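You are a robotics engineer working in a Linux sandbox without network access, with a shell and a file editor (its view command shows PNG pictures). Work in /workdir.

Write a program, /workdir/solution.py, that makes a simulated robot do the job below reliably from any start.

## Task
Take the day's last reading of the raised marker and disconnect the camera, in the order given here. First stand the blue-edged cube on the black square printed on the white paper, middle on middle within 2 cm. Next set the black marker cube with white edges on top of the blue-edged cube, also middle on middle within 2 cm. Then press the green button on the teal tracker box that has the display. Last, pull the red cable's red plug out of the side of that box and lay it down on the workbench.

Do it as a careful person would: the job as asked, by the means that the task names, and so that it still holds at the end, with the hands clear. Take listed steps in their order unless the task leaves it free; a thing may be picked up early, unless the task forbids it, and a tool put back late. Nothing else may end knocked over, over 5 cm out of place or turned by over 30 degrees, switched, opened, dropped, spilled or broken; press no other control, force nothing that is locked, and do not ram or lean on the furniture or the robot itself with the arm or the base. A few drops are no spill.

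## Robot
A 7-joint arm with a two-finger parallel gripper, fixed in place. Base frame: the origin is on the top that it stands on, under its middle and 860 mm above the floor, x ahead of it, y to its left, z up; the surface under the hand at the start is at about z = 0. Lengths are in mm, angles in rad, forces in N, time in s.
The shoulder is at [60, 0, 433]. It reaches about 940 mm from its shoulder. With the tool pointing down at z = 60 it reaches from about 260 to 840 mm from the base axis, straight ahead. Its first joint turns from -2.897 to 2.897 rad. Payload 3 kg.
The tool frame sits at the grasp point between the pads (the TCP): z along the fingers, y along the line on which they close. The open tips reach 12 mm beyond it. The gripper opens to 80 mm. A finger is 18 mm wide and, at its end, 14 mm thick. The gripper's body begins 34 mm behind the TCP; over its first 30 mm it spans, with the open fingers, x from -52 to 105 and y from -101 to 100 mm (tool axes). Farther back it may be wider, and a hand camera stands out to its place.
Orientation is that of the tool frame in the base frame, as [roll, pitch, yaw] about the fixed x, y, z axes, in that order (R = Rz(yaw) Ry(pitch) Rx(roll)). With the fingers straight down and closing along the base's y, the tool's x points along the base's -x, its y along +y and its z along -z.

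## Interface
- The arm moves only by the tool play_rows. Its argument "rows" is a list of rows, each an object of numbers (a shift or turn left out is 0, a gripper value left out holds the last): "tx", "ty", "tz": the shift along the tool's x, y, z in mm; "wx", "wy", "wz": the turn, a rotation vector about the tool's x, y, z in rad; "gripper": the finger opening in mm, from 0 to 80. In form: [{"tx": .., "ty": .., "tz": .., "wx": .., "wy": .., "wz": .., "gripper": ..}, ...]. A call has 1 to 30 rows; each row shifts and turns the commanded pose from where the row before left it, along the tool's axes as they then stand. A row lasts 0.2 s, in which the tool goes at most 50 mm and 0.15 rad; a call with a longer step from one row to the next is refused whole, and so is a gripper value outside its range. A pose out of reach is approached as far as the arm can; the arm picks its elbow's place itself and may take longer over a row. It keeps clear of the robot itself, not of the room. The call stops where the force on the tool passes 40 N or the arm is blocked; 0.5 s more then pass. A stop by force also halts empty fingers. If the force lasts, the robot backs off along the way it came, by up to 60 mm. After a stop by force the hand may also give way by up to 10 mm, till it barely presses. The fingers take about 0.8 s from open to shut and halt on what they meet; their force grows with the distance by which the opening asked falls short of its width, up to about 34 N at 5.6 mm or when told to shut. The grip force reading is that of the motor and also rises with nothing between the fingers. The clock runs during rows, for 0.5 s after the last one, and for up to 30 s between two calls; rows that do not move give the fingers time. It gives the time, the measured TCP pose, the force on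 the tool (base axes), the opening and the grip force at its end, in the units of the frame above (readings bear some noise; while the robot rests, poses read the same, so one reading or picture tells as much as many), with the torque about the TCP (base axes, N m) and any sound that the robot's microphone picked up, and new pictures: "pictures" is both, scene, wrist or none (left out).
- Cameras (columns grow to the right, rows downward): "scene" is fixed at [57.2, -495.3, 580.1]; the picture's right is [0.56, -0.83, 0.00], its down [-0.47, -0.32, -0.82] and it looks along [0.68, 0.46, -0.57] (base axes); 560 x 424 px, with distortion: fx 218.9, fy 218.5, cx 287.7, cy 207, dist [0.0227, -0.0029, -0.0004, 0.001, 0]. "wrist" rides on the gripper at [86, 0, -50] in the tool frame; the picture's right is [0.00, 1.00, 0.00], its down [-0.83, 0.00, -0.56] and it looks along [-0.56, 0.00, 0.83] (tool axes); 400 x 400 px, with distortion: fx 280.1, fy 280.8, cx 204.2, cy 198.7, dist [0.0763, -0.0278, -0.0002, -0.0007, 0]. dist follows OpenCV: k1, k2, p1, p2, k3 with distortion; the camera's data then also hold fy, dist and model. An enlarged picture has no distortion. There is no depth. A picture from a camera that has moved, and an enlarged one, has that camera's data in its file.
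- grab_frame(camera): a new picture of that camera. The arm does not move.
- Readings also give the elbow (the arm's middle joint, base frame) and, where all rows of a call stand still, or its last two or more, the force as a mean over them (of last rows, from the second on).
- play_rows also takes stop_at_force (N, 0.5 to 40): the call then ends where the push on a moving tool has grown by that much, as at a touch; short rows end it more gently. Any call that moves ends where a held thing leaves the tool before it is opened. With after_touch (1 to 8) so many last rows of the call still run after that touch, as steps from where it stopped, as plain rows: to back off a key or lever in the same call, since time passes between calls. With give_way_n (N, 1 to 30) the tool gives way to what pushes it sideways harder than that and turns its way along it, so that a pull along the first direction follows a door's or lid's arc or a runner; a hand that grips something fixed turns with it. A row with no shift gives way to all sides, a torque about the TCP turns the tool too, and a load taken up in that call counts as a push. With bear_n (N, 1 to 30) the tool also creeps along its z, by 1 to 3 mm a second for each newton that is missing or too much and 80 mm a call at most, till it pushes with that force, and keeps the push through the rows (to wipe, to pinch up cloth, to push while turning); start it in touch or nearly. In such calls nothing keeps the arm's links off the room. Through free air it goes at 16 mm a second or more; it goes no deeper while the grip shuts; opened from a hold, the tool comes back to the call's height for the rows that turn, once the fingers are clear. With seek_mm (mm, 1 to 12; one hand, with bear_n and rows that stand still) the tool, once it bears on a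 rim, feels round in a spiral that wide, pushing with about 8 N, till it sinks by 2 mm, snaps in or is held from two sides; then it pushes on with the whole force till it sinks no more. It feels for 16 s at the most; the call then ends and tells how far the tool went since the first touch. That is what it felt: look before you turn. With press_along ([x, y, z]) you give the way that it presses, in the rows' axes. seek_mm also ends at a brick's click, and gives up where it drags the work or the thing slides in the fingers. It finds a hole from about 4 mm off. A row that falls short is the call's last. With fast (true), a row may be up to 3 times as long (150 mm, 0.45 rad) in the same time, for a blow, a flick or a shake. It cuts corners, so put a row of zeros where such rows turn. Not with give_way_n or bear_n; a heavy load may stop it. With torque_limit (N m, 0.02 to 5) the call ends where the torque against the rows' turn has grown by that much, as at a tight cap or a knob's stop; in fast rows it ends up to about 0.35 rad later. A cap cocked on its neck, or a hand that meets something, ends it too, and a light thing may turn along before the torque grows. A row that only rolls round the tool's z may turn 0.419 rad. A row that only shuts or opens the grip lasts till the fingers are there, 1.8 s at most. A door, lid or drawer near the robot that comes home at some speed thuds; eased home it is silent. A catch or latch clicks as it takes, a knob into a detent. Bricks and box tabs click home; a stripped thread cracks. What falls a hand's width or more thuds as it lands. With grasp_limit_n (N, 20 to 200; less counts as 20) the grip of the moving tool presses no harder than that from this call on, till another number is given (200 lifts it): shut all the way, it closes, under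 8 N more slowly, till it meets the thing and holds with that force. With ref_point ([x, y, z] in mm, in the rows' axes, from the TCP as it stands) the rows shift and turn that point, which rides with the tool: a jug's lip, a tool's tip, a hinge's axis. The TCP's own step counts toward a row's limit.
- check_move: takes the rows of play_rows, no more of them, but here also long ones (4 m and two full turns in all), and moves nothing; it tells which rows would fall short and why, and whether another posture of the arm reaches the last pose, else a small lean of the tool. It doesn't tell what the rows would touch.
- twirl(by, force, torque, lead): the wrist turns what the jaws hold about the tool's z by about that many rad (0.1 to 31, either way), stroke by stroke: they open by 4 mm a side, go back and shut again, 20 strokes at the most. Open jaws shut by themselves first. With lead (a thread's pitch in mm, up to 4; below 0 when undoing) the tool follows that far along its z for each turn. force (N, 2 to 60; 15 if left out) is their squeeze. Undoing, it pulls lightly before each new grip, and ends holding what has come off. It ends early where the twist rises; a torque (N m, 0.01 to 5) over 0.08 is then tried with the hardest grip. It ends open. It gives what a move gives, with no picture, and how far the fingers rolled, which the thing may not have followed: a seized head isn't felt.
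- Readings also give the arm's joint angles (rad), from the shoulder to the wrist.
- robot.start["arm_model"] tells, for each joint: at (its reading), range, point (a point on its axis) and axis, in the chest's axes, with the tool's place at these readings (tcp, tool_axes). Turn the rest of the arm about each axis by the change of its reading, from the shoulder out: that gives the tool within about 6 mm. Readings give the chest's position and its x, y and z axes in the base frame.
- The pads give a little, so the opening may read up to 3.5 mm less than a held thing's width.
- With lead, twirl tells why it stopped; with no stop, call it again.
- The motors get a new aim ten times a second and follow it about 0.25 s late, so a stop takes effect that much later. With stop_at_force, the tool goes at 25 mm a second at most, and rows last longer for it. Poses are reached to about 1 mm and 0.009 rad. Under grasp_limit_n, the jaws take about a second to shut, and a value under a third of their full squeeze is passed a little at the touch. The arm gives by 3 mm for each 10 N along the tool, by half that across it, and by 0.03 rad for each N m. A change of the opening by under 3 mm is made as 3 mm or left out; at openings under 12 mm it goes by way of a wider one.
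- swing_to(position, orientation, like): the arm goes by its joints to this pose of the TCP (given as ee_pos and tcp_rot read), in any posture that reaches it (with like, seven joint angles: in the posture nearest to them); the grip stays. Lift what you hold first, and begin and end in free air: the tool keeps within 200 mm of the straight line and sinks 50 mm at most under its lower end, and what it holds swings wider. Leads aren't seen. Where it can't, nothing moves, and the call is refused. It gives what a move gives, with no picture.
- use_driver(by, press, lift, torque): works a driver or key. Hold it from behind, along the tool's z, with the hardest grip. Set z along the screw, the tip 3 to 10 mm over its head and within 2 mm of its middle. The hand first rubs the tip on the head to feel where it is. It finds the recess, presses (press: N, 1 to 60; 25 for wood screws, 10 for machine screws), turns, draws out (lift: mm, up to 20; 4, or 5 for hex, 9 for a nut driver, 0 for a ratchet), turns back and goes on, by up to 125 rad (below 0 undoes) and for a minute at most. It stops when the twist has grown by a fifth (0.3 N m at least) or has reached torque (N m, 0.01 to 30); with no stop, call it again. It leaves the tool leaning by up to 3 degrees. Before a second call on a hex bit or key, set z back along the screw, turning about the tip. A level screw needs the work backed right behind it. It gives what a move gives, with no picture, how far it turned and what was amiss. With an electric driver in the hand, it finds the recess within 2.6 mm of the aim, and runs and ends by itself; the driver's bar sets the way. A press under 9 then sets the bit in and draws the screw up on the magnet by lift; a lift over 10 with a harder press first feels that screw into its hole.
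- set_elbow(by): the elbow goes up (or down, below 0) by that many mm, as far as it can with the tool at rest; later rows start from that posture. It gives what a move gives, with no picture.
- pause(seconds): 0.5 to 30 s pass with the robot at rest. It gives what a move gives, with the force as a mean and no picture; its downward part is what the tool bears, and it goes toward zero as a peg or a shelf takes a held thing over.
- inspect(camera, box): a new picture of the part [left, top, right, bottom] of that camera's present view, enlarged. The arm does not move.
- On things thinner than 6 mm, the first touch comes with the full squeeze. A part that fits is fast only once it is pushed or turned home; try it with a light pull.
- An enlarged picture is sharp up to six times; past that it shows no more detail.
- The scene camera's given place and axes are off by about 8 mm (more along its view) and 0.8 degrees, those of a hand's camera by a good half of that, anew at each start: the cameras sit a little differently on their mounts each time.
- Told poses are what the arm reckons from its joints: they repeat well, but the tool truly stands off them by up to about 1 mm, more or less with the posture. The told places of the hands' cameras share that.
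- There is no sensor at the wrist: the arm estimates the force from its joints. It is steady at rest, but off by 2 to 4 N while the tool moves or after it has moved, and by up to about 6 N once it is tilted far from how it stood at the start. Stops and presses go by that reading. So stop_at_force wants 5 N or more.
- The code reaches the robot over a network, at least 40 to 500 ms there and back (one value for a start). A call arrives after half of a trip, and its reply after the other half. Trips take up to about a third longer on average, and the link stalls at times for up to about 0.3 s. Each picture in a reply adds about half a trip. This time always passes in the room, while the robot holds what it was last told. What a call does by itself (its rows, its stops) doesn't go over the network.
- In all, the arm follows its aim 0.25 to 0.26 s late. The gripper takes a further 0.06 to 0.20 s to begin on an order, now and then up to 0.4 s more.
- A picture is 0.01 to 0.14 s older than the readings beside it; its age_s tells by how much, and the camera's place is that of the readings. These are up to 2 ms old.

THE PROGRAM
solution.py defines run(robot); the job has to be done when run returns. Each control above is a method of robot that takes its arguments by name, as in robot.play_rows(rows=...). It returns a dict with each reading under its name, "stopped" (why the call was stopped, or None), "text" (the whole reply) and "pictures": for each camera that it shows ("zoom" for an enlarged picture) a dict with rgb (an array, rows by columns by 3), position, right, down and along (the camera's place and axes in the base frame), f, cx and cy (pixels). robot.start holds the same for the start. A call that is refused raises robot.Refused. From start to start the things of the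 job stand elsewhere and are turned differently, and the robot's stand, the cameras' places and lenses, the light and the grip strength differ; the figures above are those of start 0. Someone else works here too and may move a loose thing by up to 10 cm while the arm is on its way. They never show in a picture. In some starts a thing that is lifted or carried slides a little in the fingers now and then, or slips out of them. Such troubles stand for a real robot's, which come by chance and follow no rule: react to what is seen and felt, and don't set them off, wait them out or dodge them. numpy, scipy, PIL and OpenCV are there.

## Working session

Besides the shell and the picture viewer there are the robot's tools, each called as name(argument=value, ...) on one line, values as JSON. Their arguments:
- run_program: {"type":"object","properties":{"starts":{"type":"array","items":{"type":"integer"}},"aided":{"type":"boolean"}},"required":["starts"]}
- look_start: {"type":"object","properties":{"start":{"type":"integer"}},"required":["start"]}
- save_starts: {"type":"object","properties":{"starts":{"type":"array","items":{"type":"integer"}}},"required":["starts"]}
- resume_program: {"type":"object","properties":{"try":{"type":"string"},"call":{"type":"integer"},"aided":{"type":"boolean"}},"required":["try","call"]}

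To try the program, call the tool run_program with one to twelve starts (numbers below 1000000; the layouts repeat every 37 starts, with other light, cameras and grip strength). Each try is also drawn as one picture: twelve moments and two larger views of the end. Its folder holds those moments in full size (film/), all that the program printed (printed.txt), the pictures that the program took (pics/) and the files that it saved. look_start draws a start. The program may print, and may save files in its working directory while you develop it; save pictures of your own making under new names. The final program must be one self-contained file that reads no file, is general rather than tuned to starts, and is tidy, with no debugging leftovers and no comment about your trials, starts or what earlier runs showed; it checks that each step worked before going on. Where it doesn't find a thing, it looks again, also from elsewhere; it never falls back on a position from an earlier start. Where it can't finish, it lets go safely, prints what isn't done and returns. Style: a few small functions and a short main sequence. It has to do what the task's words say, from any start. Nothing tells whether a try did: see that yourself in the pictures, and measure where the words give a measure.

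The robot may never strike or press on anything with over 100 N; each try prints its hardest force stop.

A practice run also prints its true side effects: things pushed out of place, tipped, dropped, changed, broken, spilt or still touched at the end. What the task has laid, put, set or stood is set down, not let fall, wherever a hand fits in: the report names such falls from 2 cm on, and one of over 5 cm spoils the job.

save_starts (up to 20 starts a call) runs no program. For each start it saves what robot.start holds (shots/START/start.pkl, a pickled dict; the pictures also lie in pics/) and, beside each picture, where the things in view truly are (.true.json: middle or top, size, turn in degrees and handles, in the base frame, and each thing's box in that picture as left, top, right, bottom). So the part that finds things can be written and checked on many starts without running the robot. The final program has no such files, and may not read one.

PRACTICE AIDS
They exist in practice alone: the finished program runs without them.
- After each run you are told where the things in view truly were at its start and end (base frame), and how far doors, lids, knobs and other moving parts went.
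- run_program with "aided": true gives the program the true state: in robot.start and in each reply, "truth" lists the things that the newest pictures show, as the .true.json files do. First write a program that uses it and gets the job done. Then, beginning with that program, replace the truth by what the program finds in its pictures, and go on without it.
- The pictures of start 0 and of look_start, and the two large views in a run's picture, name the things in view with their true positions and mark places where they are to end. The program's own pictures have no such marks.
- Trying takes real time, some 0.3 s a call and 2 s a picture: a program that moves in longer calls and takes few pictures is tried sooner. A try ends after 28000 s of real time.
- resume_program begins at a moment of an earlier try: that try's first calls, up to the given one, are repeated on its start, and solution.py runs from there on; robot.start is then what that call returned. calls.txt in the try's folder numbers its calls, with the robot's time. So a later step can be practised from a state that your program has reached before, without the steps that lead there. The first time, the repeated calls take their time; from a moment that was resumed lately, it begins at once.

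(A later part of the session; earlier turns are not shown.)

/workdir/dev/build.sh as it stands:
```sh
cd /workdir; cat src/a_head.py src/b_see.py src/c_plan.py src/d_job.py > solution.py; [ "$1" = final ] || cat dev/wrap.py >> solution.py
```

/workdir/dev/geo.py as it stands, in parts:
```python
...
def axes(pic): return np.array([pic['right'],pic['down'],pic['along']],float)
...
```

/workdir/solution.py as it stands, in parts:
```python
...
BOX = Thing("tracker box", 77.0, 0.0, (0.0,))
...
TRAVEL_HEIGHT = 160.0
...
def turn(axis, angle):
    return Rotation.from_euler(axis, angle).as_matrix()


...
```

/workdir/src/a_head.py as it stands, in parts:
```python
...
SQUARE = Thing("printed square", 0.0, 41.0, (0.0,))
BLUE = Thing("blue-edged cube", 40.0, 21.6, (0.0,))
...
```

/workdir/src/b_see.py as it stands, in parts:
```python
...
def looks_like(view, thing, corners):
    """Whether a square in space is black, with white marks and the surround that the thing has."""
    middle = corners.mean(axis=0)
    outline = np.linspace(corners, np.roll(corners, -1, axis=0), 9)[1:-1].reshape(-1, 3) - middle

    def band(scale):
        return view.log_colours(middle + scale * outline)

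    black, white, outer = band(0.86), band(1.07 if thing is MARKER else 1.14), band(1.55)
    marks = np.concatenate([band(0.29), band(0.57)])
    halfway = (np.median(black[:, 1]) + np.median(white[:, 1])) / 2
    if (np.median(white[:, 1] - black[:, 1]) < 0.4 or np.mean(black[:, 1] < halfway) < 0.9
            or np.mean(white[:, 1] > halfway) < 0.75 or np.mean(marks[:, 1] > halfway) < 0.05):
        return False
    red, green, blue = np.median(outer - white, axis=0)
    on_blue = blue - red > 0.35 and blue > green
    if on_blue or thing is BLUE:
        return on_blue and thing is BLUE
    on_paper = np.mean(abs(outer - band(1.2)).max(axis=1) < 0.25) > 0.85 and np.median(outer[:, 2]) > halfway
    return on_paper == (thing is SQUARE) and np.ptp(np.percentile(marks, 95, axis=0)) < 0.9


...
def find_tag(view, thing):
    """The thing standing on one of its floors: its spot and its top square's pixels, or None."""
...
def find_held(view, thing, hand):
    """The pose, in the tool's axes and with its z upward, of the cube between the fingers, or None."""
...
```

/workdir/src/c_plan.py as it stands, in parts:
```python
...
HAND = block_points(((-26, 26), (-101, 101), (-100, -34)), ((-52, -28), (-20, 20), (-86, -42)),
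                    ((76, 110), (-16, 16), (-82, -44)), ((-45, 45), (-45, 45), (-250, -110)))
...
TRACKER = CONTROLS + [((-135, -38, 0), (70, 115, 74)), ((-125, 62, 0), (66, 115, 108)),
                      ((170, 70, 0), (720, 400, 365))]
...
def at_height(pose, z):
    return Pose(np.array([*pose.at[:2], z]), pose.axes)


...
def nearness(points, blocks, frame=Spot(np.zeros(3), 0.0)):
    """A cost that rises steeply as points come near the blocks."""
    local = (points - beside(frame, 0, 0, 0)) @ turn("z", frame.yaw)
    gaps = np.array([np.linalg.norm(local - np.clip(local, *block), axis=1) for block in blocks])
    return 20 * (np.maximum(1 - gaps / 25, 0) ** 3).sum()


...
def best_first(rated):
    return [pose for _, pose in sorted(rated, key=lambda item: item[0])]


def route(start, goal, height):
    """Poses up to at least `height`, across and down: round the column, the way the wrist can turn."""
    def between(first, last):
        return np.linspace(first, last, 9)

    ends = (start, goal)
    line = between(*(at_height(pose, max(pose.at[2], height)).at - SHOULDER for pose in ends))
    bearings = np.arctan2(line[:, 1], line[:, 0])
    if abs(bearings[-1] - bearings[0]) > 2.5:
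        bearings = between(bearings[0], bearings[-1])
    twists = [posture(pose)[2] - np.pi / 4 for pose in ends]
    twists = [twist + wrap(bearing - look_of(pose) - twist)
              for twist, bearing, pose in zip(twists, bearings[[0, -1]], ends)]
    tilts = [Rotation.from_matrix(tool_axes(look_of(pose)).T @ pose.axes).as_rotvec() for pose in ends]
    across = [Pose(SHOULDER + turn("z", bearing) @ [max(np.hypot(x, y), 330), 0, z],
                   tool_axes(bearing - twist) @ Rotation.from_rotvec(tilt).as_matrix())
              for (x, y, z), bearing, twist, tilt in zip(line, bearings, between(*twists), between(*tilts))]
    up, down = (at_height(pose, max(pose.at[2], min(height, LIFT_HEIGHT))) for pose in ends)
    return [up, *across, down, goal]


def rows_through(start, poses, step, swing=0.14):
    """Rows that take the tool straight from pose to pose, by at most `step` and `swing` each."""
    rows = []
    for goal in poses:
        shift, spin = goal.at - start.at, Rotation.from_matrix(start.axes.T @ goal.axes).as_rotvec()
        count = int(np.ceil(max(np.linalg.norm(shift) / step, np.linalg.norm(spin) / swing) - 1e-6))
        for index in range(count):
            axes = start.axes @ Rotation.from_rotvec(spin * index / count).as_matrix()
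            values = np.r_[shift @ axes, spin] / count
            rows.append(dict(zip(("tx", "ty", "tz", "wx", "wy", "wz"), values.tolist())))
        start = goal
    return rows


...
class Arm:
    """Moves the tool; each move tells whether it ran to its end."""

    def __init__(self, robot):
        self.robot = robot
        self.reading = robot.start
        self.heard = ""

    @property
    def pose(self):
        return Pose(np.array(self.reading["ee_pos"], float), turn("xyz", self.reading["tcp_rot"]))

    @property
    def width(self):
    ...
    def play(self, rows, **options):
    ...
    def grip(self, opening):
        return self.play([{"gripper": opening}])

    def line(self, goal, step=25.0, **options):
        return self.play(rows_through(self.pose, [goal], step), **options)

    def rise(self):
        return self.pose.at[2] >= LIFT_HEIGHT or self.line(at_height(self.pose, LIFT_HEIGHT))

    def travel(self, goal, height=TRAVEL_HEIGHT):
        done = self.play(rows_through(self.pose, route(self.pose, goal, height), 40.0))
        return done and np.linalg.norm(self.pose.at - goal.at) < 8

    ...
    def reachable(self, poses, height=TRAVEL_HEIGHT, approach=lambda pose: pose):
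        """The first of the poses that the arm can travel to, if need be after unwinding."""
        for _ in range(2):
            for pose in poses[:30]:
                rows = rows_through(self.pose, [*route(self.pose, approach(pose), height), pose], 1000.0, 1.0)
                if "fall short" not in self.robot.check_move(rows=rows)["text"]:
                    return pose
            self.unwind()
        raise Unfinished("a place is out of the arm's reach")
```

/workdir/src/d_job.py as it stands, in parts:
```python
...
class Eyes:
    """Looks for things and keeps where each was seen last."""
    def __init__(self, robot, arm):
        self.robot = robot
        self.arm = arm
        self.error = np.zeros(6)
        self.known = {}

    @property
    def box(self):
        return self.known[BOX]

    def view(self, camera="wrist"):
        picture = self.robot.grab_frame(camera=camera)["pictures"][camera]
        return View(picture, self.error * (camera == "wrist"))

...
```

```bash
cd /workdir && ls runs | tail -14; grep -n "" runs/015_start26/log.txt | cut -c1-260 | sed -n 1,200p | grep -n -E "bring_down|let_go|find_held|locate<move|blue" | cut -c1-280 | head -60
```

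```text
013_start5
014_start5
015_start1
015_start12
015_start13
015_start15
015_start2
015_start26
015_start28
015_start3
015_start31
015_start35
015_start6
015_start9
4:4:      find_tag blue-edged cube [428.3 119.3  40. ] -36.4
23:23:      find_tag blue-edged cube [420.8 117.1  40. ] -35.2
24:24:      find_tag blue-edged cube [420.8 117.1  40. ] -35.2
26:26:      find_tag blue-edged cube [421.1 117.4  40. ] -35.3
27:27:      find_tag blue-edged cube [420.8 117.1  40. ] -35.2
28:28:      find_tag blue-edged cube [420.8 117.1  40. ] -35.2
30:30:      find_tag blue-edged cube [421.1 117.4  40. ] -35.3
34:34:      find_tag blue-edged cube [416.2 116.2  40. ] -35.3
35:35:      find_tag blue-edged cube [416.2 116.2  40. ] -35.3
37:37:      find_tag blue-edged cube [416.  116.5  40. ] -35.3
41:41:      find_tag blue-edged cube [422.4 112.2  40. ] -35.3
42:42:      find_tag blue-edged cube [422.4 112.2  40. ] -35.3
44:44:      find_tag blue-edged cube [422.7 112.   40. ] -35.3
50:50:      find_tag blue-edged cube [417.9 113.4  40. ] -35.3
51:51:      find_tag blue-edged cube [417.9 113.4  40. ] -35.3
53:53:      find_tag blue-edged cube [418.1 113.7  40. ] -35.3
56:56:      find_tag blue-edged cube [417.9 113.9  40. ] -35.3
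57:57:      find_tag blue-edged cube [417.9 113.9  40. ] -35.3
59:59:      find_tag blue-edged cube [418.6 113.8  40. ] -35.3
62:62:      find_held (array([-2.9,  0.5, 10.7]), array([ 0.23,  0.  , -0.97]))
70:70:49 grab_frame view<held<bring_down<move<stack_cubes {'camera': 'wrist'}
71:71:      find_held (array([-3.1,  0.2, 11.3]), array([ 0.23,  0.  , -0.97]))
72:72:50 t 45.0 line<bring_down<move<stack_cubes 13 [146.0, -294.9, 47.6] look -1.60 tilt 0.24 w 39.6 F [1.8, -1.0, 2.1] q [-1.04, 0.56, -0.09, 2.66, 0.86, 0.21, -0.38]  
73:73:51 grab_frame view<held<bring_down<move<stack_cubes {'camera': 'wrist'}
74:74:      find_held (array([-3. ,  0.6, 11.1]), array([ 0.23,  0.  , -0.97]))
75:75:52 t 46.4 line<bring_down<move<stack_cubes 3 [147.0, -295.3, 38.3] look -1.60 tilt 0.23 w 39.6 F [1.7, 0.9, 1.8] q [-1.09, 0.6, -0.04, 2.64, 0.89, 0.17, -0.42]  
76:76:53 t 48.2 line<let_go<move<stack_cubes 12 [146.7, -296.1, 30.8] look -1.60 tilt 0.23 w 39.6 F [1.1, -1.0, 2.6] q [-1.11, 0.62, -0.02, 2.62, 0.91, 0.15, -0.44]  stopped in row 6: the force on the tool changed by as much as was asked; the commanded pose now l
77:77:54 t 49.2 grip<let_go<move<stack_cubes 1 [146.6, -296.0, 30.6] look -1.60 tilt 0.23 w 63.6 F [1.0, -0.8, 2.1] q [-1.11, 0.62, -0.02, 2.62, 0.91, 0.15, -0.44]  
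78:78:55 t 50.7 line<rise<let_go<move<stack_cubes 4 [147.2, -295.2, 125.1] look -1.60 tilt 0.23 w 63.6 F [1.9, -1.2, 1.5] q [-0.81, 0.26, -0.38, 2.8, 0.56, 0.36, -0.13]  
79:79:57 t 53.7 travel<aim_at<locate<move<stack_cubes 11 [147.8, -298.1, 234.1] look -1.31 tilt 0.20 w 63.6 F [3.5, -0.7, 1.6] q [-0.78, -0.23, -0.56, 2.87, -0.2, 0.68, 0.17]  
80:80:58 t 54.5 aim_at<locate<move<stack_cubes 1 [147.9, -298.2, 234.0] look -1.31 tilt 0.20 w 63.6 F [3.6, -0.6, 1.6] q [-0.78, -0.23, -0.56, 2.87, -0.2, 0.68, 0.17]  
81:81:59 grab_frame view<aim_at<locate<move<stack_cubes {'camera': 'wrist'}
82:82:      find_tag blue-edged cube [ 138.7 -279.7   40. ] -4.2
83:83:      find_tag blue-edged cube [ 138.7 -279.7   40. ] -4.2
84:84:60 inspect enlarged<see<locate<move<stack_cubes {'camera': 'wrist', 'box': [148, 96, 258, 198]}
85:85:      find_tag blue-edged cube [ 139.  -279.9   40. ] -4.2
90:90:      find_tag blue-edged cube [ 138.7 -279.8   40. ] -4.2
91:91:      find_tag blue-edged cube [ 138.7 -279.8   40. ] -4.2
93:93:      find_tag blue-edged cube [ 139. -280.   40.] -4.2
96:96:      find_tag blue-edged cube [ 138.9 -279.7   40. ] -4.2
97:97:      find_tag blue-edged cube [ 138.9 -279.7   40. ] -4.2
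99:99:      find_tag blue-edged cube [ 139.2 -279.4   40. ] -4.1
102:102:      find_held (array([ 1.6,  0.2, 11.3]), array([-0.24,  0.01, -0.97]))
110:110:78 grab_frame view<held<bring_down<move<stack_cubes {'camera': 'wrist'}
111:111:      find_held (array([ 1.7,  0.4, 12.1]), array([-0.24,  0.01, -0.97]))
112:112:79 t 79.4 line<bring_down<move<stack_cubes 14 [146.6, -295.0, 47.7] look 1.03 tilt 0.25 w 39.6 F [1.7, -1.0, 3.0] q [-1.09, 0.56, -0.06, 2.63, 1.13, 0.25, -3.31]  
113:113:80 grab_frame view<held<bring_down<move<stack_cubes {'camera': 'wrist'}
114:114:      find_held (array([ 1.4,  0.8, 11.5]), array([-0.25,  0.02, -0.97]))
115:115:81 t 80.9 line<bring_down<move<stack_cubes 3 [146.0, -295.9, 37.4] look 1.02 tilt 0.24 w 39.6 F [1.8, 0.3, 2.5] q [-1.14, 0.6, -0.02, 2.6, 1.2, 0.22, -3.37]  
116:116:82 t 82.6 line<let_go<move<stack_cubes 12 [145.9, -295.5, 31.2] look 1.02 tilt 0.25 w 39.6 F [1.0, -0.3, 1.5] q [-1.15, 0.62, -0.01, 2.59, 1.22, 0.22, -3.39]  stopped in row 5: the force on the tool changed by as much as was asked; the commanded pose now l
117:117:83 t 83.6 grip<let_go<move<stack_cubes 1 [145.8, -295.6, 31.1] look 1.02 tilt 0.25 w 63.6 F [1.0, -0.5, 1.5] q [-1.15, 0.62, -0.01, 2.59, 1.22, 0.22, -3.39]  
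118:118:84 t 85.0 line<rise<let_go<move<stack_cubes 4 [145.7, -295.7, 124.9] look 1.02 tilt 0.24 w 63.6 F [2.3, -0.8, 0.5] q [-0.94, 0.25, -0.27, 2.8, 0.78, 0.36, -3.0]  
119:119:86 t 91.4 travel<aim_at<locate<move<stack_cubes 28 [146.4, -298.5, 234.3] look -1.31 tilt 0.20 w 63.6 F [3.0, -0.9, 1.1] q [-1.04, -0.21, -0.27, 2.87, -0.08, 0.68, 0.08]  
120:120:87 t 92.2 aim_at<locate<move<stack_cubes 1 [146.6, -298.6, 234.2] look -1.31 tilt 0.20 w 63.6 F [3.0, -0.8, 1.1] q [-1.04, -0.21, -0.27, 2.87, -0.08, 0.68, 0.08]  
121:121:88 grab_frame view<aim_at<locate<move<stack_cubes {'camera': 'wrist'}
122:122:      find_tag blue-edged cube [ 145.4 -295.    40. ] -31.1
123:123:      find_tag blue-edged cube [ 145.4 -295.    40. ] -31.1
124:124:89 inspect enlarged<see<locate<move<stack_cubes {'camera': 'wrist', 'box': [154, 116, 260, 214]}
125:125:      find_tag blue-edged cube [ 145.8 -295.2   40. ] -31.0
143:143:      find_held (array([ 5.4,  0.5, 11.4]), array([-0.45, -0.01, -0.89]))
```

```bash
cd /workdir && cat runs/015_start26/printed.txt; ls runs/015_start26; head -c 1500 runs/015_start26/calls.txt
```

```text
pics 61 cpu 9 {'post': (12, 143), 'box': (12, 141), 'stand': (17, 103)} | #130 heard click; #143 heard pop
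calls.txt
film
film.png
log.txt
pics
printed.txt
solution.py
1 0.1 s grab_frame
2 0.3 s inspect
3 0.8 s inspect
4 1.2 s inspect
5 1.6 s inspect
6 2.1 s inspect
7 2.5 s inspect
8 2.9 s inspect
9 3.3 s inspect
10 3.7 s inspect
11 4.1 s inspect
12 4.5 s inspect
13 4.8 s inspect
14 5.2 s inspect
15 5.6 s inspect
16 6.1 s check_move
17 8.3 s play_rows
18 9.1 s play_rows
19 9.2 s grab_frame
20 9.4 s inspect
21 9.6 s inspect
22 9.9 s check_move
23 13.9 s play_rows
24 14.7 s play_rows
25 14.8 s grab_frame
26 14.9 s inspect
27 15.2 s check_move
28 20.8 s play_rows
29 21.6 s play_rows
30 21.7 s grab_frame
31 21.9 s inspect
32 22.8 s play_rows
33 23.0 s check_move
34 26.8 s play_rows
35 27.6 s play_rows
36 27.7 s grab_frame
37 27.9 s inspect
38 28.2 s check_move
39 30.8 s play_rows
40 30.9 s grab_frame
41 31.1 s inspect
42 34.6 s play_rows
43 34.7 s grab_frame
44 36.3 s play_rows
45 36.4 s check_move
46 41.2 s play_rows
47 41.3 s grab_frame
48 41.5 s inspect
49 41.7 s grab_frame
50 45.0 s play_rows
51 45.1 s grab_frame
52 46.4 s play_rows
53 48.2 s play_rows
54 49.2 s play_rows
55 50.7 s play_rows
56 50.9 s check_move
57 53.7 s play_rows
58 54.5 s play_rows
59 54.6 s grab_frame
60 54.8 s inspect
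61 56.1 s play_rows
62 56.3 s check_move
63 58.9 s play_rows
64 59.7 s play_rows
65 59.8 s grab_frame
66 60.0 s inspect
67 60.4 s check_move
68 66.6 s play_rows
69 66.7 s grab_frame
70 66.9 s inspect
71 70.2 s play_rows
72 70.3 s grab_frame
73 72.3 s play_rows
74 72.4 s check_move
75 75.4 s play_rows
76 75.5 s grab_frame
77 75.7 s inspect
78 75.9 s grab_f
```

```bash
cd /workdir && cat src/a_head.py src/b_see.py src/c_plan.py src/d_job.py > solution.py && cat >> solution.py <<'EOF'

def run(robot):
    arm = Arm(robot); eyes = Eyes(robot, arm)
    def show(tag):
        v = eyes.view(); c = find_held(v, BLUE, arm.pose); t = find_tag(v, BLUE)
        print(tag, arm.reading['t'], arm.pose.at, None if c is None else (arm.pose.at + arm.pose.axes @ c.at).round(1), t and t[0].top.round(1))
    show('released')
    arm.rise()
    show('risen')
    arm.line(at_height(arm.pose, 200))
    show('higher')
EOF
```

```text
(no output)
```

resume_program(try="015_start26", call=54)

```text
start 26: the program ran to its end; ended at 52 s after 5 calls; force stops 0; side effects: none; picture: runs/016_start26/film.png
truly, at the start (base frame, mm): test cube middle [419.0, 113.0, 20.0], turned 54.0 degrees; printed target top [147.0, -296.0, 0.0], turned 180.0 degrees; marker cube middle [199.0, 108.0, 25.0], turned 131.0 degrees; capture button middle [790.0, -386.0, 76.0], slid to -0.0 (shut 0.0, open 3.0); camera plug middle [691.0, -415.0, 30.0], turned -90.0 degrees; test cube middle [685.0, -14.0, 30.0], turned -155.0 degrees; test cube middle [665.0, -144.0, 20.0], turned -168.0 degrees
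truly, at the end (base frame, mm): test cube middle [139.0, -281.0, 20.0], turned -5.0 degrees; printed target top [145.0, -295.0, 0.0], turned 180.0 degrees; capture button middle [790.0, -386.0, 76.0], slid to -0.0 (shut 0.0, open 3.0); camera plug middle [691.0, -415.0, 30.0], turned -90.0 degrees; paper sheet middle [220.0, -299.0, 0.0], its own corners [[364.0, -196.0, 0.0], [85.0, -186.0, 1.0], [76.0, -401.0, 0.0], [355.0, -412.0, 1.0]], 100% lying open; sensor plug middle [-90.0, -426.0, 6.0], turned -54.0 degrees; camera cable middle [357.0, -530.0, 63.0]; lens cover middle [442.0, -498.0, 292.0], turned to 170.0 degrees (shut 0.0, open 170.0); focus ring middle [484.0, -533.0, 273.0], turned to 60.0 degrees (shut 0.0, open 120.0)
truly, parts that move: capture button slides from 0 (shut) to 3 (open) mm: -0 at the start, -0 to -0 on the way, -0 at the end; lens cover turns from 0 (shut) to 170 (open) degrees: 170 at the start, 170 to 170 on the way, 170 at the end; focus ring turns from 0 (shut) to 120 (open) degrees: 60 at the start, 60 to 60 on the way, 60 at the end
released 49.2 [ 146.4 -295.9   30.7] [ 141.8 -284.1   18.1] [ 142.  -282.2   40. ]
risen 50.9 [ 147.3 -295.4  125.4] None [ 141.9 -284.    40. ]
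higher 52.3 [ 146.5 -295.1  199.3] None [ 142.1 -283.2   40. ]
```

```bash
cd /workdir && cat src/a_head.py src/b_see.py src/c_plan.py src/d_job.py > solution.py && cat >> solution.py <<'EOF'

def run(robot):
    arm = Arm(robot); eyes = Eyes(robot, arm)
    def show(tag):
        v = eyes.view(); c = find_held(v, BLUE, arm.pose); t = find_tag(v, BLUE)
        print(tag, arm.reading['t'], arm.pose.at, arm.reading['force'], arm.width, None if c is None else (c.at.round(1), c.axes[:,2].round(2), (arm.pose.at + arm.pose.axes @ c.at).round(1)), t and t[0].top.round(1))
    show('before')
    arm.line(at_height(arm.pose, 15.0), 2.0, stop_at_force=6)
    show('down')
    arm.grip(63.6)
    show('released')
EOF
```

```text
(no output)
```

resume_program(try="015_start26", call=52)

```text
start 26: the program ran to its end; ended at 50 s after 5 calls; force stops 0; side effects: none; picture: runs/017_start26/film.png
truly, at the start (base frame, mm): test cube middle [419.0, 113.0, 20.0], turned 54.0 degrees; printed target top [147.0, -296.0, 0.0], turned 180.0 degrees; marker cube middle [199.0, 108.0, 25.0], turned 131.0 degrees; capture button middle [790.0, -386.0, 76.0], slid to -0.0 (shut 0.0, open 3.0); camera plug middle [691.0, -415.0, 30.0], turned -90.0 degrees; test cube middle [685.0, -14.0, 30.0], turned -155.0 degrees; test cube middle [665.0, -144.0, 20.0], turned -168.0 degrees
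truly, at the end (base frame, mm): test cube middle [146.0, -296.0, 20.0], turned -2.0 degrees; printed target top [147.0, -296.0, 0.0], turned 180.0 degrees; capture button middle [790.0, -386.0, 76.0], slid to -0.0 (shut 0.0, open 3.0); camera plug middle [691.0, -415.0, 30.0], turned -90.0 degrees; paper sheet middle [221.0, -300.0, 0.0], its own corners [[365.0, -197.0, 0.0], [86.0, -186.0, 1.0], [77.0, -402.0, 0.0], [357.0, -413.0, 1.0]], 100% lying open; sensor plug middle [-90.0, -426.0, 6.0], turned -54.0 degrees; camera cable middle [357.0, -530.0, 63.0]; lens cover middle [442.0, -498.0, 292.0], turned to 170.0 degrees (shut 0.0, open 170.0)
truly, parts that move: capture button slides from 0 (shut) to 3 (open) mm: -0 at the start, -0 to -0 on the way, -0 at the end; lens cover turns from 0 (shut) to 170 (open) degrees: 170 at the start, 170 to 170 on the way, 170 at the end; focus ring turns from 0 (shut) to 120 (open) degrees: 60 at the start, 60 to 60 on the way, 60 at the end
before 46.4 [ 146.9 -295.4   38.5] [1.7, 0.9, 1.8] 39.6 (array([-6.2,  2.6, 11.5]), array([ 0.23, -0.01, -0.97]), array([ 149.5, -299. ,   25.9])) None
down 48.4 [ 146.5 -295.9   30.9] [2.4, -1.2, 2.9] 39.6 (array([-6.2,  2.7, 11.8]), array([ 0.23, -0.01, -0.97]), array([ 149.1, -299.4,   18. ])) [ 148.9 -296.8   40. ]
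released 49.6 [ 146.4 -295.8   30.7] [2.3, -1.0, 2.4] 63.6 (array([-6.3,  2.7, 11.5]), array([ 0.22,  0.  , -0.98]), array([ 149. , -299.4,   18.1])) [ 149.  -297.1   40. ]
```

```bash
cd /workdir && cat src/a_head.py src/b_see.py src/c_plan.py src/d_job.py > solution.py && cat >> solution.py <<'EOF'

def run(robot):
    arm = Arm(robot); eyes = Eyes(robot, arm)
    def show(tag):
        v = eyes.view(); c = find_held(v, BLUE, arm.pose); t = find_tag(v, BLUE)
        print(tag, arm.reading['t'], arm.pose.at, arm.reading['force'], arm.width, None if c is None else (c.at.round(1), c.axes[:,2].round(2), (arm.pose.at + arm.pose.axes @ c.at).round(1)), t and t[0].top.round(1))
    show('down')
    arm.grip(63.6)
    show('released')
EOF
```

```text
(no output)
```

resume_program(try="015_start26", call=53)

```text
start 26: the program ran to its end; ended at 50 s after 3 calls; force stops 0; side effects: none; picture: runs/018_start26/film.png
truly, at the start (base frame, mm): test cube middle [419.0, 113.0, 20.0], turned 54.0 degrees; printed target top [147.0, -296.0, 0.0], turned 180.0 degrees; marker cube middle [199.0, 108.0, 25.0], turned 131.0 degrees; capture button middle [790.0, -386.0, 76.0], slid to -0.0 (shut 0.0, open 3.0); camera plug middle [691.0, -415.0, 30.0], turned -90.0 degrees; test cube middle [685.0, -14.0, 30.0], turned -155.0 degrees; test cube middle [665.0, -144.0, 20.0], turned -168.0 degrees
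truly, at the end (base frame, mm): test cube middle [138.0, -289.0, 20.0], turned 6.0 degrees; printed target top [150.0, -297.0, 0.0], turned -180.0 degrees; capture button middle [790.0, -386.0, 76.0], slid to -0.0 (shut 0.0, open 3.0); camera plug middle [691.0, -415.0, 30.0], turned -90.0 degrees; paper sheet middle [225.0, -300.0, 0.0], its own corners [[368.0, -196.0, 0.0], [88.0, -188.0, 1.0], [82.0, -404.0, 0.0], [362.0, -412.0, 1.0]], 100% lying open; sensor plug middle [-90.0, -426.0, 6.0], turned -54.0 degrees; camera cable middle [357.0, -530.0, 63.0]; lens cover middle [442.0, -498.0, 292.0], turned to 170.0 degrees (shut 0.0, open 170.0)
truly, parts that move: capture button slides from 0 (shut) to 3 (open) mm: -0 at the start, -0 to -0 on the way, -0 at the end; lens cover turns from 0 (shut) to 170 (open) degrees: 170 at the start, 170 to 170 on the way, 170 at the end
down 48.2 [ 146.5 -296.    30.9] [1.1, -1.0, 2.6] 39.6 (array([-6.1,  2.7, 11.7]), array([ 0.23, -0.01, -0.97]), array([ 149.1, -299.4,   18.2])) [ 148.9 -297.    40. ]
released 49.6 [ 146.5 -295.9   30.8] [0.9, -0.7, 2.2] 63.6 (array([ 0.4, -5.6, 13.1]), array([ 0.22,  0.  , -0.98]), array([ 141.1, -292.4,   18.1])) [ 141.3 -290.3   40. ]
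```

```bash
cd /workdir && cat src/a_head.py src/b_see.py src/c_plan.py src/d_job.py > solution.py && cat >> solution.py <<'EOF'

def run(robot):
    arm = Arm(robot); eyes = Eyes(robot, arm)
    def show(tag):
        v = eyes.view(); c = find_held(v, BLUE, arm.pose); t = find_tag(v, BLUE)
        print(tag, arm.reading['t'], arm.pose.at, arm.reading['force'], arm.width, None if c is None else (c.at.round(1), c.axes[:,2].round(2), (arm.pose.at + arm.pose.axes @ c.at).round(1)), t and t[0].top.round(1))
    arm.line(at_height(arm.pose, arm.pose.at[2] + 1.5))
    show('up')
    arm.grip(63.6)
    show('released')
EOF
```

```text
(no output)
```

resume_program(try="015_start26", call=53)

```text
start 26: the program ran to its end; ended at 51 s after 4 calls; force stops 0; side effects: none; picture: runs/019_start26/film.png
truly, at the start (base frame, mm): test cube middle [419.0, 113.0, 20.0], turned 54.0 degrees; printed target top [147.0, -296.0, 0.0], turned 180.0 degrees; marker cube middle [199.0, 108.0, 25.0], turned 131.0 degrees; capture button middle [790.0, -386.0, 76.0], slid to -0.0 (shut 0.0, open 3.0); camera plug middle [691.0, -415.0, 30.0], turned -90.0 degrees; test cube middle [685.0, -14.0, 30.0], turned -155.0 degrees; test cube middle [665.0, -144.0, 20.0], turned -168.0 degrees
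truly, at the end (base frame, mm): test cube middle [146.0, -297.0, 20.0], turned -2.0 degrees; printed target top [147.0, -296.0, 0.0], turned 180.0 degrees; capture button middle [790.0, -386.0, 76.0], slid to -0.0 (shut 0.0, open 3.0); camera plug middle [691.0, -415.0, 30.0], turned -90.0 degrees; paper sheet middle [221.0, -300.0, 0.0], its own corners [[364.0, -196.0, 0.0], [85.0, -187.0, 1.0], [78.0, -403.0, 0.0], [357.0, -412.0, 1.0]], 100% lying open; sensor plug middle [-90.0, -426.0, 6.0], turned -54.0 degrees; camera cable middle [357.0, -530.0, 63.0]; lens cover middle [442.0, -498.0, 292.0], turned to 170.0 degrees (shut 0.0, open 170.0)
truly, parts that move: capture button slides from 0 (shut) to 3 (open) mm: -0 at the start, -0 to -0 on the way, -0 at the end; lens cover turns from 0 (shut) to 170 (open) degrees: 170 at the start, 170 to 170 on the way, 170 at the end
up 49.0 [ 146.4 -295.7   32.2] [2.8, -0.7, 1.1] 39.6 (array([-6.1,  2.7, 11.4]), array([ 0.23, -0.01, -0.97]), array([ 149.1, -299.1,   19.8])) [ 148.9 -298.7   40. ]
released 50.3 [ 146.4 -295.8   32.1] [2.8, -0.8, 1.6] 63.6 (array([-6.8,  2.9, 12.7]), array([ 0.21, -0.  , -0.98]), array([ 149.2, -299.7,   18.2])) [ 149.1 -297.6   40. ]
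```

```bash
cd /workdir && python3 - <<'EOF'
import re
p='src/b_see.py'; s=open(p).read()
old="""    return on_paper == (thing is SQUARE) and np.ptp(np.percentile(marks, 95, axis=0)) < 0.9
"""
new="""    plainly_raised = middle[2] > 0.15 * view.at[2]
    return (plainly_raised or on_paper == (thing is SQUARE)) and np.ptp(np.percentile(marks, 95, axis=0)) < 0.9
"""
assert old in s; open(p,'w').write(s.replace(old,new))
p='src/d_job.py'; s=open(p).read()
old="""        arm.line(at_height(arm.pose, 15.0), 2.0, stop_at_force=6)
"""
new="""        arm.line(at_height(arm.pose, 15.0), 2.0, stop_at_force=6)
        arm.line(at_height(arm.pose, arm.pose.at[2] + 1.5))
"""
assert old in s; open(p,'w').write(s.replace(old,new))
EOF
grep -E "travel|line|find_box" runs/015_start35/log.txt | cut -c1-200 | tail -32; cat runs/015_start35/printed.txt; cat dev/t_plan.py; cat runs/015_start*/printed.txt
```

```text
49 t 44.8 line<bring_down<move<stack_cubes 14 [313.5, -35.9, 47.2] look 2.59 tilt 0.36 w 39.6 F [1.4, 2.5, -0.5] q [-1.12, 0.71, 0.54, 2.7, -1.13, 0.42, -2.06]  
51 t 46.1 line<bring_down<move<stack_cubes 3 [313.8, -34.5, 37.4] look 2.60 tilt 0.35 w 39.6 F [0.4, -0.4, 0.8] q [-1.08, 0.74, 0.5, 2.67, -1.18, 0.4, -2.02]  
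52 t 47.7 line<let_go<move<stack_cubes 12 [313.6, -34.8, 31.1] look 2.60 tilt 0.35 w 39.6 F [0.9, 2.2, 0.7] q [-1.06, 0.76, 0.48, 2.66, -1.2, 0.39, -2.0]  stopped in row 5: the force on the tool chang
54 t 50.0 line<rise<let_go<move<stack_cubes 4 [314.0, -35.1, 125.2] look 2.60 tilt 0.35 w 63.6 F [1.6, 1.6, -0.7] q [-1.45, 0.44, 0.97, 2.86, -0.75, 0.51, -2.31]  
56 t 55.1 travel<aim_at<locate<move<stack_cubes 21 [350.3, -15.4, 229.8] look 0.52 tilt 0.40 w 63.6 F [2.2, -1.0, -0.8] q [-2.28, 0.23, 2.26, 2.81, -0.47, 0.9, -0.12]  
62 t 61.7 travel<aim_at<locate<pick<move<stack_cubes 20 [25.6, 342.3, 245.3] look 1.57 tilt 0.20 w 79.6 F [0.8, 0.4, -2.1] q [-0.8, 0.18, 2.43, 2.76, -0.15, 0.73, 0.2]  
67 t 65.6 travel<pick<move<stack_cubes 10 [38.4, 323.9, 104.4] look 2.04 tilt 0.24 w 79.6 F [-0.9, -0.9, 0.0] q [-0.87, -0.39, 2.68, 2.74, 0.39, 0.3, -0.6]  
70 t 69.2 line<pick<move<stack_cubes 14 [37.2, 323.6, 38.6] look 2.04 tilt 0.24 w 79.6 F [0.7, -0.4, -0.4] q [-0.96, -0.65, 2.85, 2.6, 0.8, 0.22, -0.91]  
74 t 76.8 travel<carry<carry_to<move<stack_cubes 25 [350.3, -57.7, 147.1] look -0.57 tilt 0.24 w 49.6 F [0.6, 1.8, -0.3] q [-1.85, -0.61, 1.9, 2.78, 1.16, 0.79, -0.48]  
78 t 80.5 line<bring_down<move<stack_cubes 14 [314.0, -35.1, 96.5] look -0.56 tilt 0.25 w 49.6 F [2.5, 2.1, -0.1] q [-1.97, -0.68, 2.18, 2.8, 1.44, 0.74, -0.62]  
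80 t 81.8 line<bring_down<move<stack_cubes 3 [313.0, -34.0, 85.6] look -0.56 tilt 0.25 w 49.6 F [0.6, 1.7, -0.4] q [-2.0, -0.71, 2.23, 2.78, 1.51, 0.74, -0.67]  
81 t 83.4 line<let_go<move<stack_cubes 30 [313.2, -33.6, 79.1] look -0.57 tilt 0.24 w 49.6 F [1.3, 2.4, 1.4] q [-2.02, -0.74, 2.26, 2.76, 1.54, 0.75, -0.68]  stopped in row 5: the force on the tool ch
83 t 85.5 line<rise<let_go<move<stack_cubes 2 [313.6, -34.7, 124.6] look -0.57 tilt 0.24 w 73.6 F [0.2, 1.3, -0.9] q [-1.84, -0.58, 2.02, 2.85, 1.32, 0.72, -0.55]  
85 t 89.0 travel<aim_at<locate<move<stack_cubes 14 [348.9, -14.3, 240.3] look 0.52 tilt 0.40 w 73.6 F [1.7, 1.6, -1.0] q [-1.16, -0.65, 1.37, 2.8, 0.56, 0.98, -0.91]  
90 t 94.5 travel<aim_at<locate<move<stack_cubes 19 [338.4, -127.2, 355.7] look 1.83 tilt 0.00 w 73.6 F [0.3, 1.6, -0.2] q [-0.84, -0.75, 0.45, 2.9, 0.37, 0.98, -2.55]  
95 t 99.6 travel<aim_at<locate<press_button 17 [763.0, 335.0, 255.5] look 0.52 tilt 0.20 w 73.6 F [0.3, 1.0, 0.2] q [0.08, 0.9, 0.51, 1.32, -0.49, 0.84, 0.16]  
      find_box [832.4 355.8  77. ] -135.7
      find_box [832.2 356.1  77. ] -135.5
101 t 104.8 travel<press_button 9 [833.1, 347.1, 130.1] look 0.15 tilt 0.63 w 0.0 F [0.0, 0.0, -0.8] q [0.42, 1.25, 0.02, 1.0, -0.77, 0.44, 0.86]  
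102 t 106.2 line<press_button 4 [833.4, 346.1, 104.3] look 0.14 tilt 0.63 w 0.0 F [-0.4, -1.4, -1.3] q [0.43, 1.33, 0.0, 0.93, -0.77, 0.43, 0.86]  
104 t 110.8 line<rise<press_button 1 [832.3, 346.6, 124.7] look 0.15 tilt 0.63 w 0.0 F [-0.1, 0.0, -1.6] q [0.43, 1.26, -0.0, 1.0, -0.77, 0.43, 0.86]  
107 t 115.0 travel<aim_at<locate_plug<unplug 9 [733.3, 274.1, 212.9] look -0.52 tilt 0.00 w 44.4 F [1.1, 1.7, -0.4] q [0.2, 0.83, 0.25, 1.42, -0.23, 0.92, 1.03]  
111 t 119.9 travel<unplug 17 [731.1, 312.9, 125.2] look 0.78 tilt 0.19 w 44.4 F [-0.3, 1.3, -0.5] q [0.05, 1.02, 0.45, 1.47, -0.54, 0.59, -0.08]  
112 t 121.8 line<unplug 3 [779.6, 264.0, 124.9] look 0.78 tilt 0.20 w 44.4 F [1.0, -0.7, -0.2] q [-0.0, 1.1, 0.46, 1.31, -0.5, 0.66, -0.22]  
113 t 124.4 line<unplug 6 [780.9, 261.4, 62.0] look 0.78 tilt 0.20 w 44.4 F [-0.8, 0.5, -0.6] q [0.03, 1.24, 0.42, 1.21, -0.51, 0.61, -0.23]  
114 t 126.1 line<unplug 6 [780.1, 263.6, 38.7] look 0.78 tilt 0.20 w 44.4 F [0.9, 1.1, -0.2] q [0.05, 1.3, 0.41, 1.15, -0.51, 0.6, -0.24]  
116 t 130.6 line<unplug 14 [760.6, 244.7, 39.3] look 0.77 tilt 0.20 w 19.2 F [0.8, 1.0, 0.4] q [-0.01, 1.23, 0.42, 1.31, -0.56, 0.53, -0.2] pop 
117 t 132.2 line<unplug 5 [741.3, 256.1, 29.8] look 0.78 tilt 0.20 w 19.2 F [0.8, -1.0, -0.4] q [0.01, 1.21, 0.4, 1.38, -0.58, 0.48, -0.15]  
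118 t 135.1 line<unplug 10 [741.6, 255.6, 16.5] look 0.78 tilt 0.19 w 19.2 F [1.4, 0.7, 1.5] q [0.02, 1.25, 0.39, 1.35, -0.58, 0.48, -0.16]  stopped in row 10: the force on the tool changed by as much
120 t 138.0 line<rise<unplug 5 [740.6, 255.8, 125.0] look 0.78 tilt 0.20 w 44.2 F [2.1, 0.1, -1.1] q [-0.05, 0.99, 0.46, 1.54, -0.53, 0.55, -0.16]  
121 t 139.2 line<unplug 3 [692.3, 305.4, 125.3] look 0.78 tilt 0.20 w 44.2 F [-0.5, 0.4, -0.1] q [0.04, 0.92, 0.43, 1.67, -0.56, 0.48, -0.02]  
123 t 143.3 travel<aim_at<locate_plug<unplug 17 [732.9, 273.7, 187.9] look -0.53 tilt 0.00 w 44.2 F [0.4, 0.3, -2.3] q [0.21, 0.87, 0.23, 1.42, -0.22, 0.88, 1.03]  
pics 51 cpu 7 {'post': (0, 95), 'box': (10, 114), 'stand': (13, 70)} | #103 heard click; #116 heard pop
import sys,pickle,time,json
exec(''.join(open(f'src/{n}.py').read() for n in ('a_head','b_see','c_plan')))
def truth(s):
    T={}
    for c in ['scene','wrist']:
        for t in json.load(open(f'shots/{s}/pics/000_{c}.true.json'))['things']:
            n=t['name']; y=np.radians(t.get('yaw') or 0)
            if n=='test cube' and t['size'][0]==40 and 'b' not in T: T['b']=Spot(np.array(t['centre'])+20*UP,y)
            if n=='marker cube': T['m']=Spot(np.array(t['centre'])+25*UP,y)
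            if n=='printed target': T['t']=Spot(np.array(t['top']),y)
            if n=='camera plug': T['p']=np.array(t['centre'])
    T['x']=Spot(T['p']+turn('z',T['t'].yaw)@[-99,-29,47],T['t'].yaw)
    return T
def d(p,box): 
    st=posture(p); return f'[c{hand_cost(p,box):.0f} d{st[0]:.0f} b{st[1]:.2f} tw{st[2]:.1f} ln{np.arcsin(p.axes[:,2]@turn("z",look_of(p))[:,0]):.2f}]'
if __name__=='__main__':
  for s in map(int,sys.argv[1:]):
    T=truth(s); v=View(pickle.load(open(f'shots/{s}/start.pkl','rb'))['pictures']['scene']); t=time.time(); box=T['x']
    v.rgb=np.full_like(v.rgb,(200,120,40))
    gb=grasps(v,BLUE,T['b'],T['t'],box)[0]; gm=grasps(v,MARKER,T['m'],Spot(T['t'].top+40*UP,T['t'].yaw),box)[0]
    print(s,'B',d(gb,box),'M',d(gm,box),'diag' if abs(wrap(look_of(gm)-T['m'].yaw,np.pi/2))>.1 else '','press',d(presses(box)[0],box),'vbox',d(viewpoints(box.top,270,box,[])[0],box),'vm',d(viewpoints(T['m'].top,270,box,[])[0],box),round(time.time()-t,1))
pics 45 cpu 6 {'post': (10, 107), 'box': (12, 105), 'stand': (42, 37)} | #94 heard click; #107 heard pop
pics 42 cpu 6 {'post': (11, 104), 'box': (12, 103), 'stand': (94, 34)} | #91 heard click; #104 heard pop
pics 47 cpu 7 {'post': (10, 109), 'box': (11, 107), 'stand': (58, 49)} | #96 heard click; #109 heard pop
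pics 47 cpu 7 {'post': (10, 109), 'box': (11, 108), 'stand': (17, 68)} | #96 heard click; #109 heard pop
pics 44 cpu 7 {'post': (11, 110), 'box': (13, 104), 'stand': (134, 11)} | #93 heard click; #106 heard pop
pics 61 cpu 9 {'post': (12, 143), 'box': (12, 141), 'stand': (17, 103)} | #130 heard click; #143 heard pop
pics 46 cpu 7 {'post': (10, 109), 'box': (11, 108), 'stand': (143, 114)} | #96 heard click; #109 heard pop
pics 44 cpu 6 {'post': (10, 106), 'box': (11, 93), 'stand': (19, 67)} | #93 heard click; #106 heard pop
pics 46 cpu 6 {'post': (11, 108), 'box': (11, 95), 'stand': (32, 48)} | #95 heard click; #108 heard pop
pics 51 cpu 7 {'post': (0, 95), 'box': (10, 114), 'stand': (13, 70)} | #103 heard click; #116 heard pop
pics 49 cpu 7 {'post': (11, 111), 'box': (12, 109), 'stand': (85, 72)} | #98 heard click; #111 heard pop
pics 45 cpu 5 {'post': (11, 107), 'box': (13, 105), 'stand': (84, 66)} | #94 heard click; #107 heard pop
```

View /workdir/runs/015_start35/film.png

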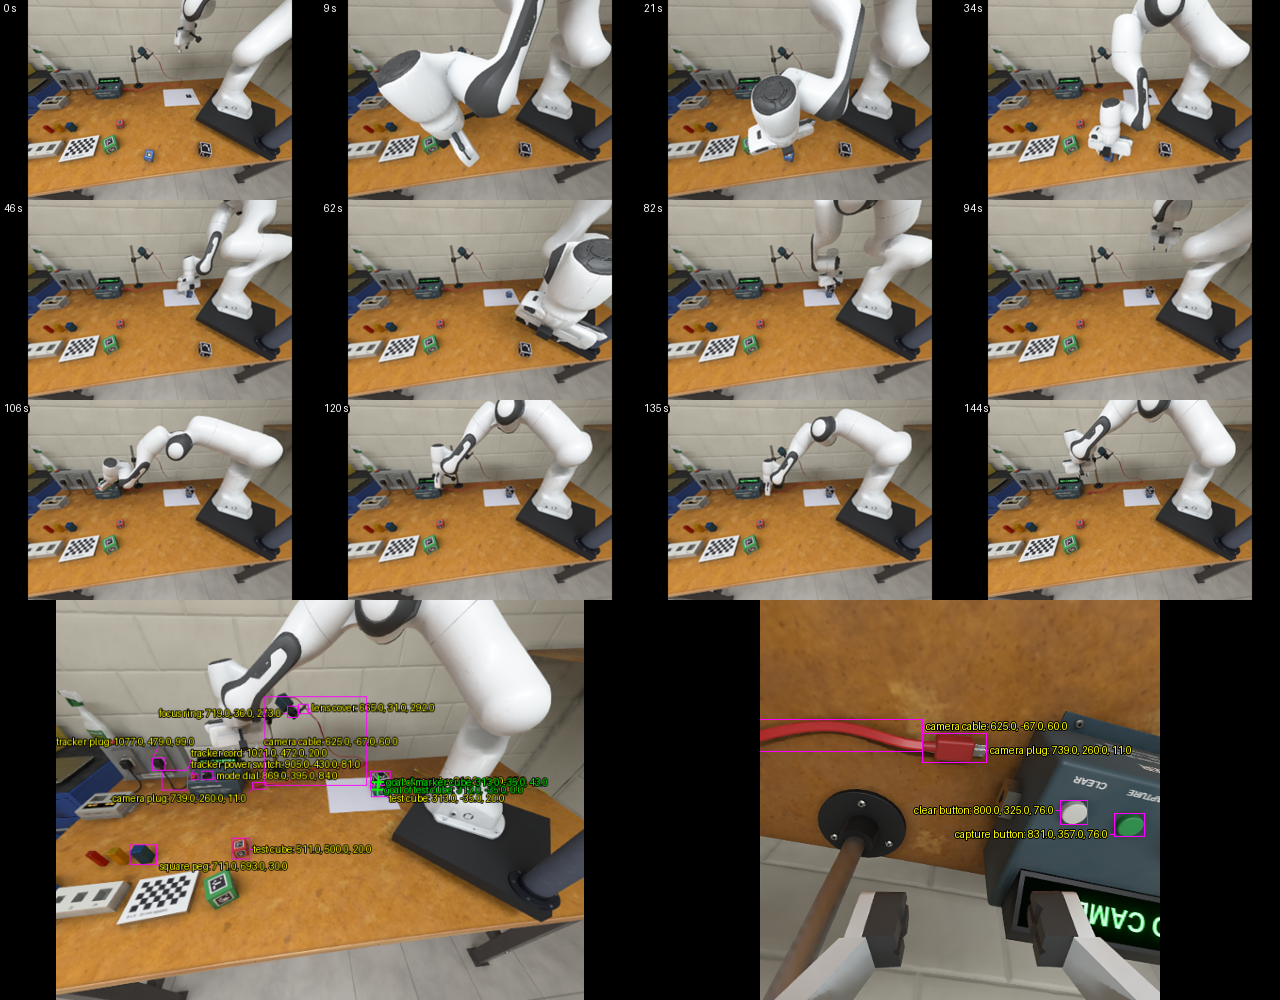

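```bash
cd /workdir && python3 - <<'EOF'
p='src/c_plan.py'; s=open(p).read()
def rep(old,new):
    global s
    assert s.count(old)==1, old
    s=s.replace(old,new)
rep('''def route(start, goal, height):
    """Poses up to at least `height`, across and down: round the column, the way the wrist can turn."""
''','''def route(start, goal, height, bow):
    """Poses up to at least `height`, across and down: round the column, the way the wrist can turn."""
''')
rep('''    bearings = np.arctan2(line[:, 1], line[:, 0])
''','''    line += np.outer(np.sin(between(0, np.pi)), bow)
    bearings = np.arctan2(line[:, 1], line[:, 0])
''')
rep('''def rows_through(start, poses, step, swing=0.14):''','''def clear_route(start, goal, height, box):
    """A route that is bowed toward the tracker's front as far as it takes to pass its camera post."""
    if box is None:
        return route(start, goal, height, np.zeros(3))
    rated = []
    for bow in (0, 60, 120, 180):
        poses = route(start, goal, height, turn("z", box.yaw) @ [0, -bow, 0])
        points = np.concatenate([pose.at + HAND @ pose.axes.T for pose in poses])
        rated.append((bow / 60 + nearness(points, TRACKER, box), poses))
    return best_first(rated)[0]


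def rows_through(start, poses, step, swing=0.14):''')
rep('''    """Moves the tool; each move tells whether it ran to its end."""

    def __init__(self, robot):
        self.robot = robot
''','''    """Moves the tool among the known things; each move tells whether it ran to its end."""

    def __init__(self, robot, known):
        self.robot = robot
        self.known = known
''')
rep('''    def travel(self, goal, height=TRAVEL_HEIGHT):
        done = self.play(rows_through(self.pose, route(self.pose, goal, height), 40.0))
''','''    def way_to(self, goal, height):
        return clear_route(self.pose, goal, height, self.known.get(BOX))

    def travel(self, goal, height=TRAVEL_HEIGHT):
        done = self.play(rows_through(self.pose, self.way_to(goal, height), 40.0))
''')
rep('''[*route(self.pose, approach(pose), height), pose]''','''[*self.way_to(approach(pose), height), pose]''')
open(p,'w').write(s)
p='src/d_job.py'; s=open(p).read()
rep('''        self.known = {}
''','''        self.known = arm.known
''')
rep('''    arm = Arm(robot)
''','''    arm = Arm(robot, known={})
''')
open(p,'w').write(s)
EOF
sh dev/build.sh && python3 -c "import ast;ast.parse(open('solution.py').read())" && python3 -c "
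for l in (0,4,7,8,10,11,14,16,17,18,19,20,21,22,23,24,25,27,29,30,32,33,34,36): print(l, l+37*(l*7%23+5), end='; ')"
```

```text
0 185; 4 374; 7 303; 8 563; 10 232; 11 492; 14 421; 16 941; 17 350; 18 610; 19 870; 20 279; 21 539; 22 799; 23 208; 24 468; 25 728; 27 397; 29 917; 30 326; 32 846; 33 255; 34 515; 36 1035; 
```

run_program(starts=[1073])

```text
start 1073: the program ran to its end; ended at 164 s after 125 calls; force stops 0; side effects: none; picture: runs/020_start1073/film.png
truly, at the start (base frame, mm): test cube middle [483.0, -200.0, 20.0], turned -21.0 degrees; printed target top [742.0, -182.0, 0.0], turned -45.0 degrees; marker cube middle [561.0, -494.0, 25.0], turned 8.0 degrees; camera plug middle [442.0, 287.0, 30.0], turned 45.0 degrees; test cube middle [366.0, -54.0, 30.0], turned -20.0 degrees; test cube middle [472.0, 23.0, 20.0], turned -33.0 degrees; paper sheet middle [692.0, -127.0, 0.0], its own corners [[518.0, -98.0, 0.0], [708.0, -302.0, 1.0], [866.0, -155.0, 0.0], [675.0, 49.0, 1.0]], 100% lying open
truly, at the end (base frame, mm): test cube middle [743.0, -183.0, 20.0], turned -136.0 degrees; printed target top [743.0, -182.0, 0.0], turned -45.0 degrees; marker cube middle [744.0, -182.0, 65.0], turned 44.0 degrees; capture button middle [351.0, 337.0, 76.0], slid to -0.0 (shut 0.0, open 3.0); camera plug middle [445.0, 244.0, 11.0], turned 53.0 degrees; clear button middle [382.0, 305.0, 76.0], slid to -0.0 (shut 0.0, open 3.0); mode dial middle [312.0, 375.0, 84.0], turned to 0.0 degrees (shut 0.0, open 60.0); square peg middle [279.0, 223.0, 30.0], turned -40.0 degrees; tracker power switch middle [277.0, 410.0, 81.0], turned to 7.0 degrees (shut -7.0, open 7.0); square peg middle [233.0, 269.0, 30.0], turned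 -46.0 degrees; focus ring middle [671.0, 224.0, 273.0], turned to 60.0 degrees (shut 0.0, open 120.0); lens cover middle [676.0, 170.0, 292.0], turned to 170.0 degrees (shut 0.0, open 170.0); square peg middle [194.0, 308.0, 30.0], turned -50.0 degrees; test cube middle [472.0, 23.0, 20.0], turned -33.0 degrees; calibration board middle [263.0, 62.0, 9.0], turned -41.0 degrees; peg block middle [143.0, 197.0, 17.0], turned -45.0 degrees
truly, parts that move: capture button slides from 0 (shut) to 3 (open) mm: -0 at the start, -0 to -0 on the way, -0 at the end; mode dial turns from 0 (shut) to 60 (open) degrees: 0 at the start, 0 to 0 on the way, 0 at the end; tracker power switch turns from -7 (shut) to 7 (open) degrees: 7 at the start, 7 to 7 on the way, 7 at the end; clear button slides from 0 (shut) to 3 (open) mm: -0 at the start, -0 to -0 on the way, -0 at the end; focus ring turns from 0 (shut) to 120 (open) degrees: 60 at the start, 60 to 60 on the way, 60 at the end; lens cover turns from 0 (shut) to 170 (open) degrees: 170 at the start, 170 to 170 on the way, 170 at the end
pics 51 cpu 7 {'post': (11, 115), 'box': (12, 114), 'stand': (132, 102)} | #102 heard click; #115 heard pop
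```

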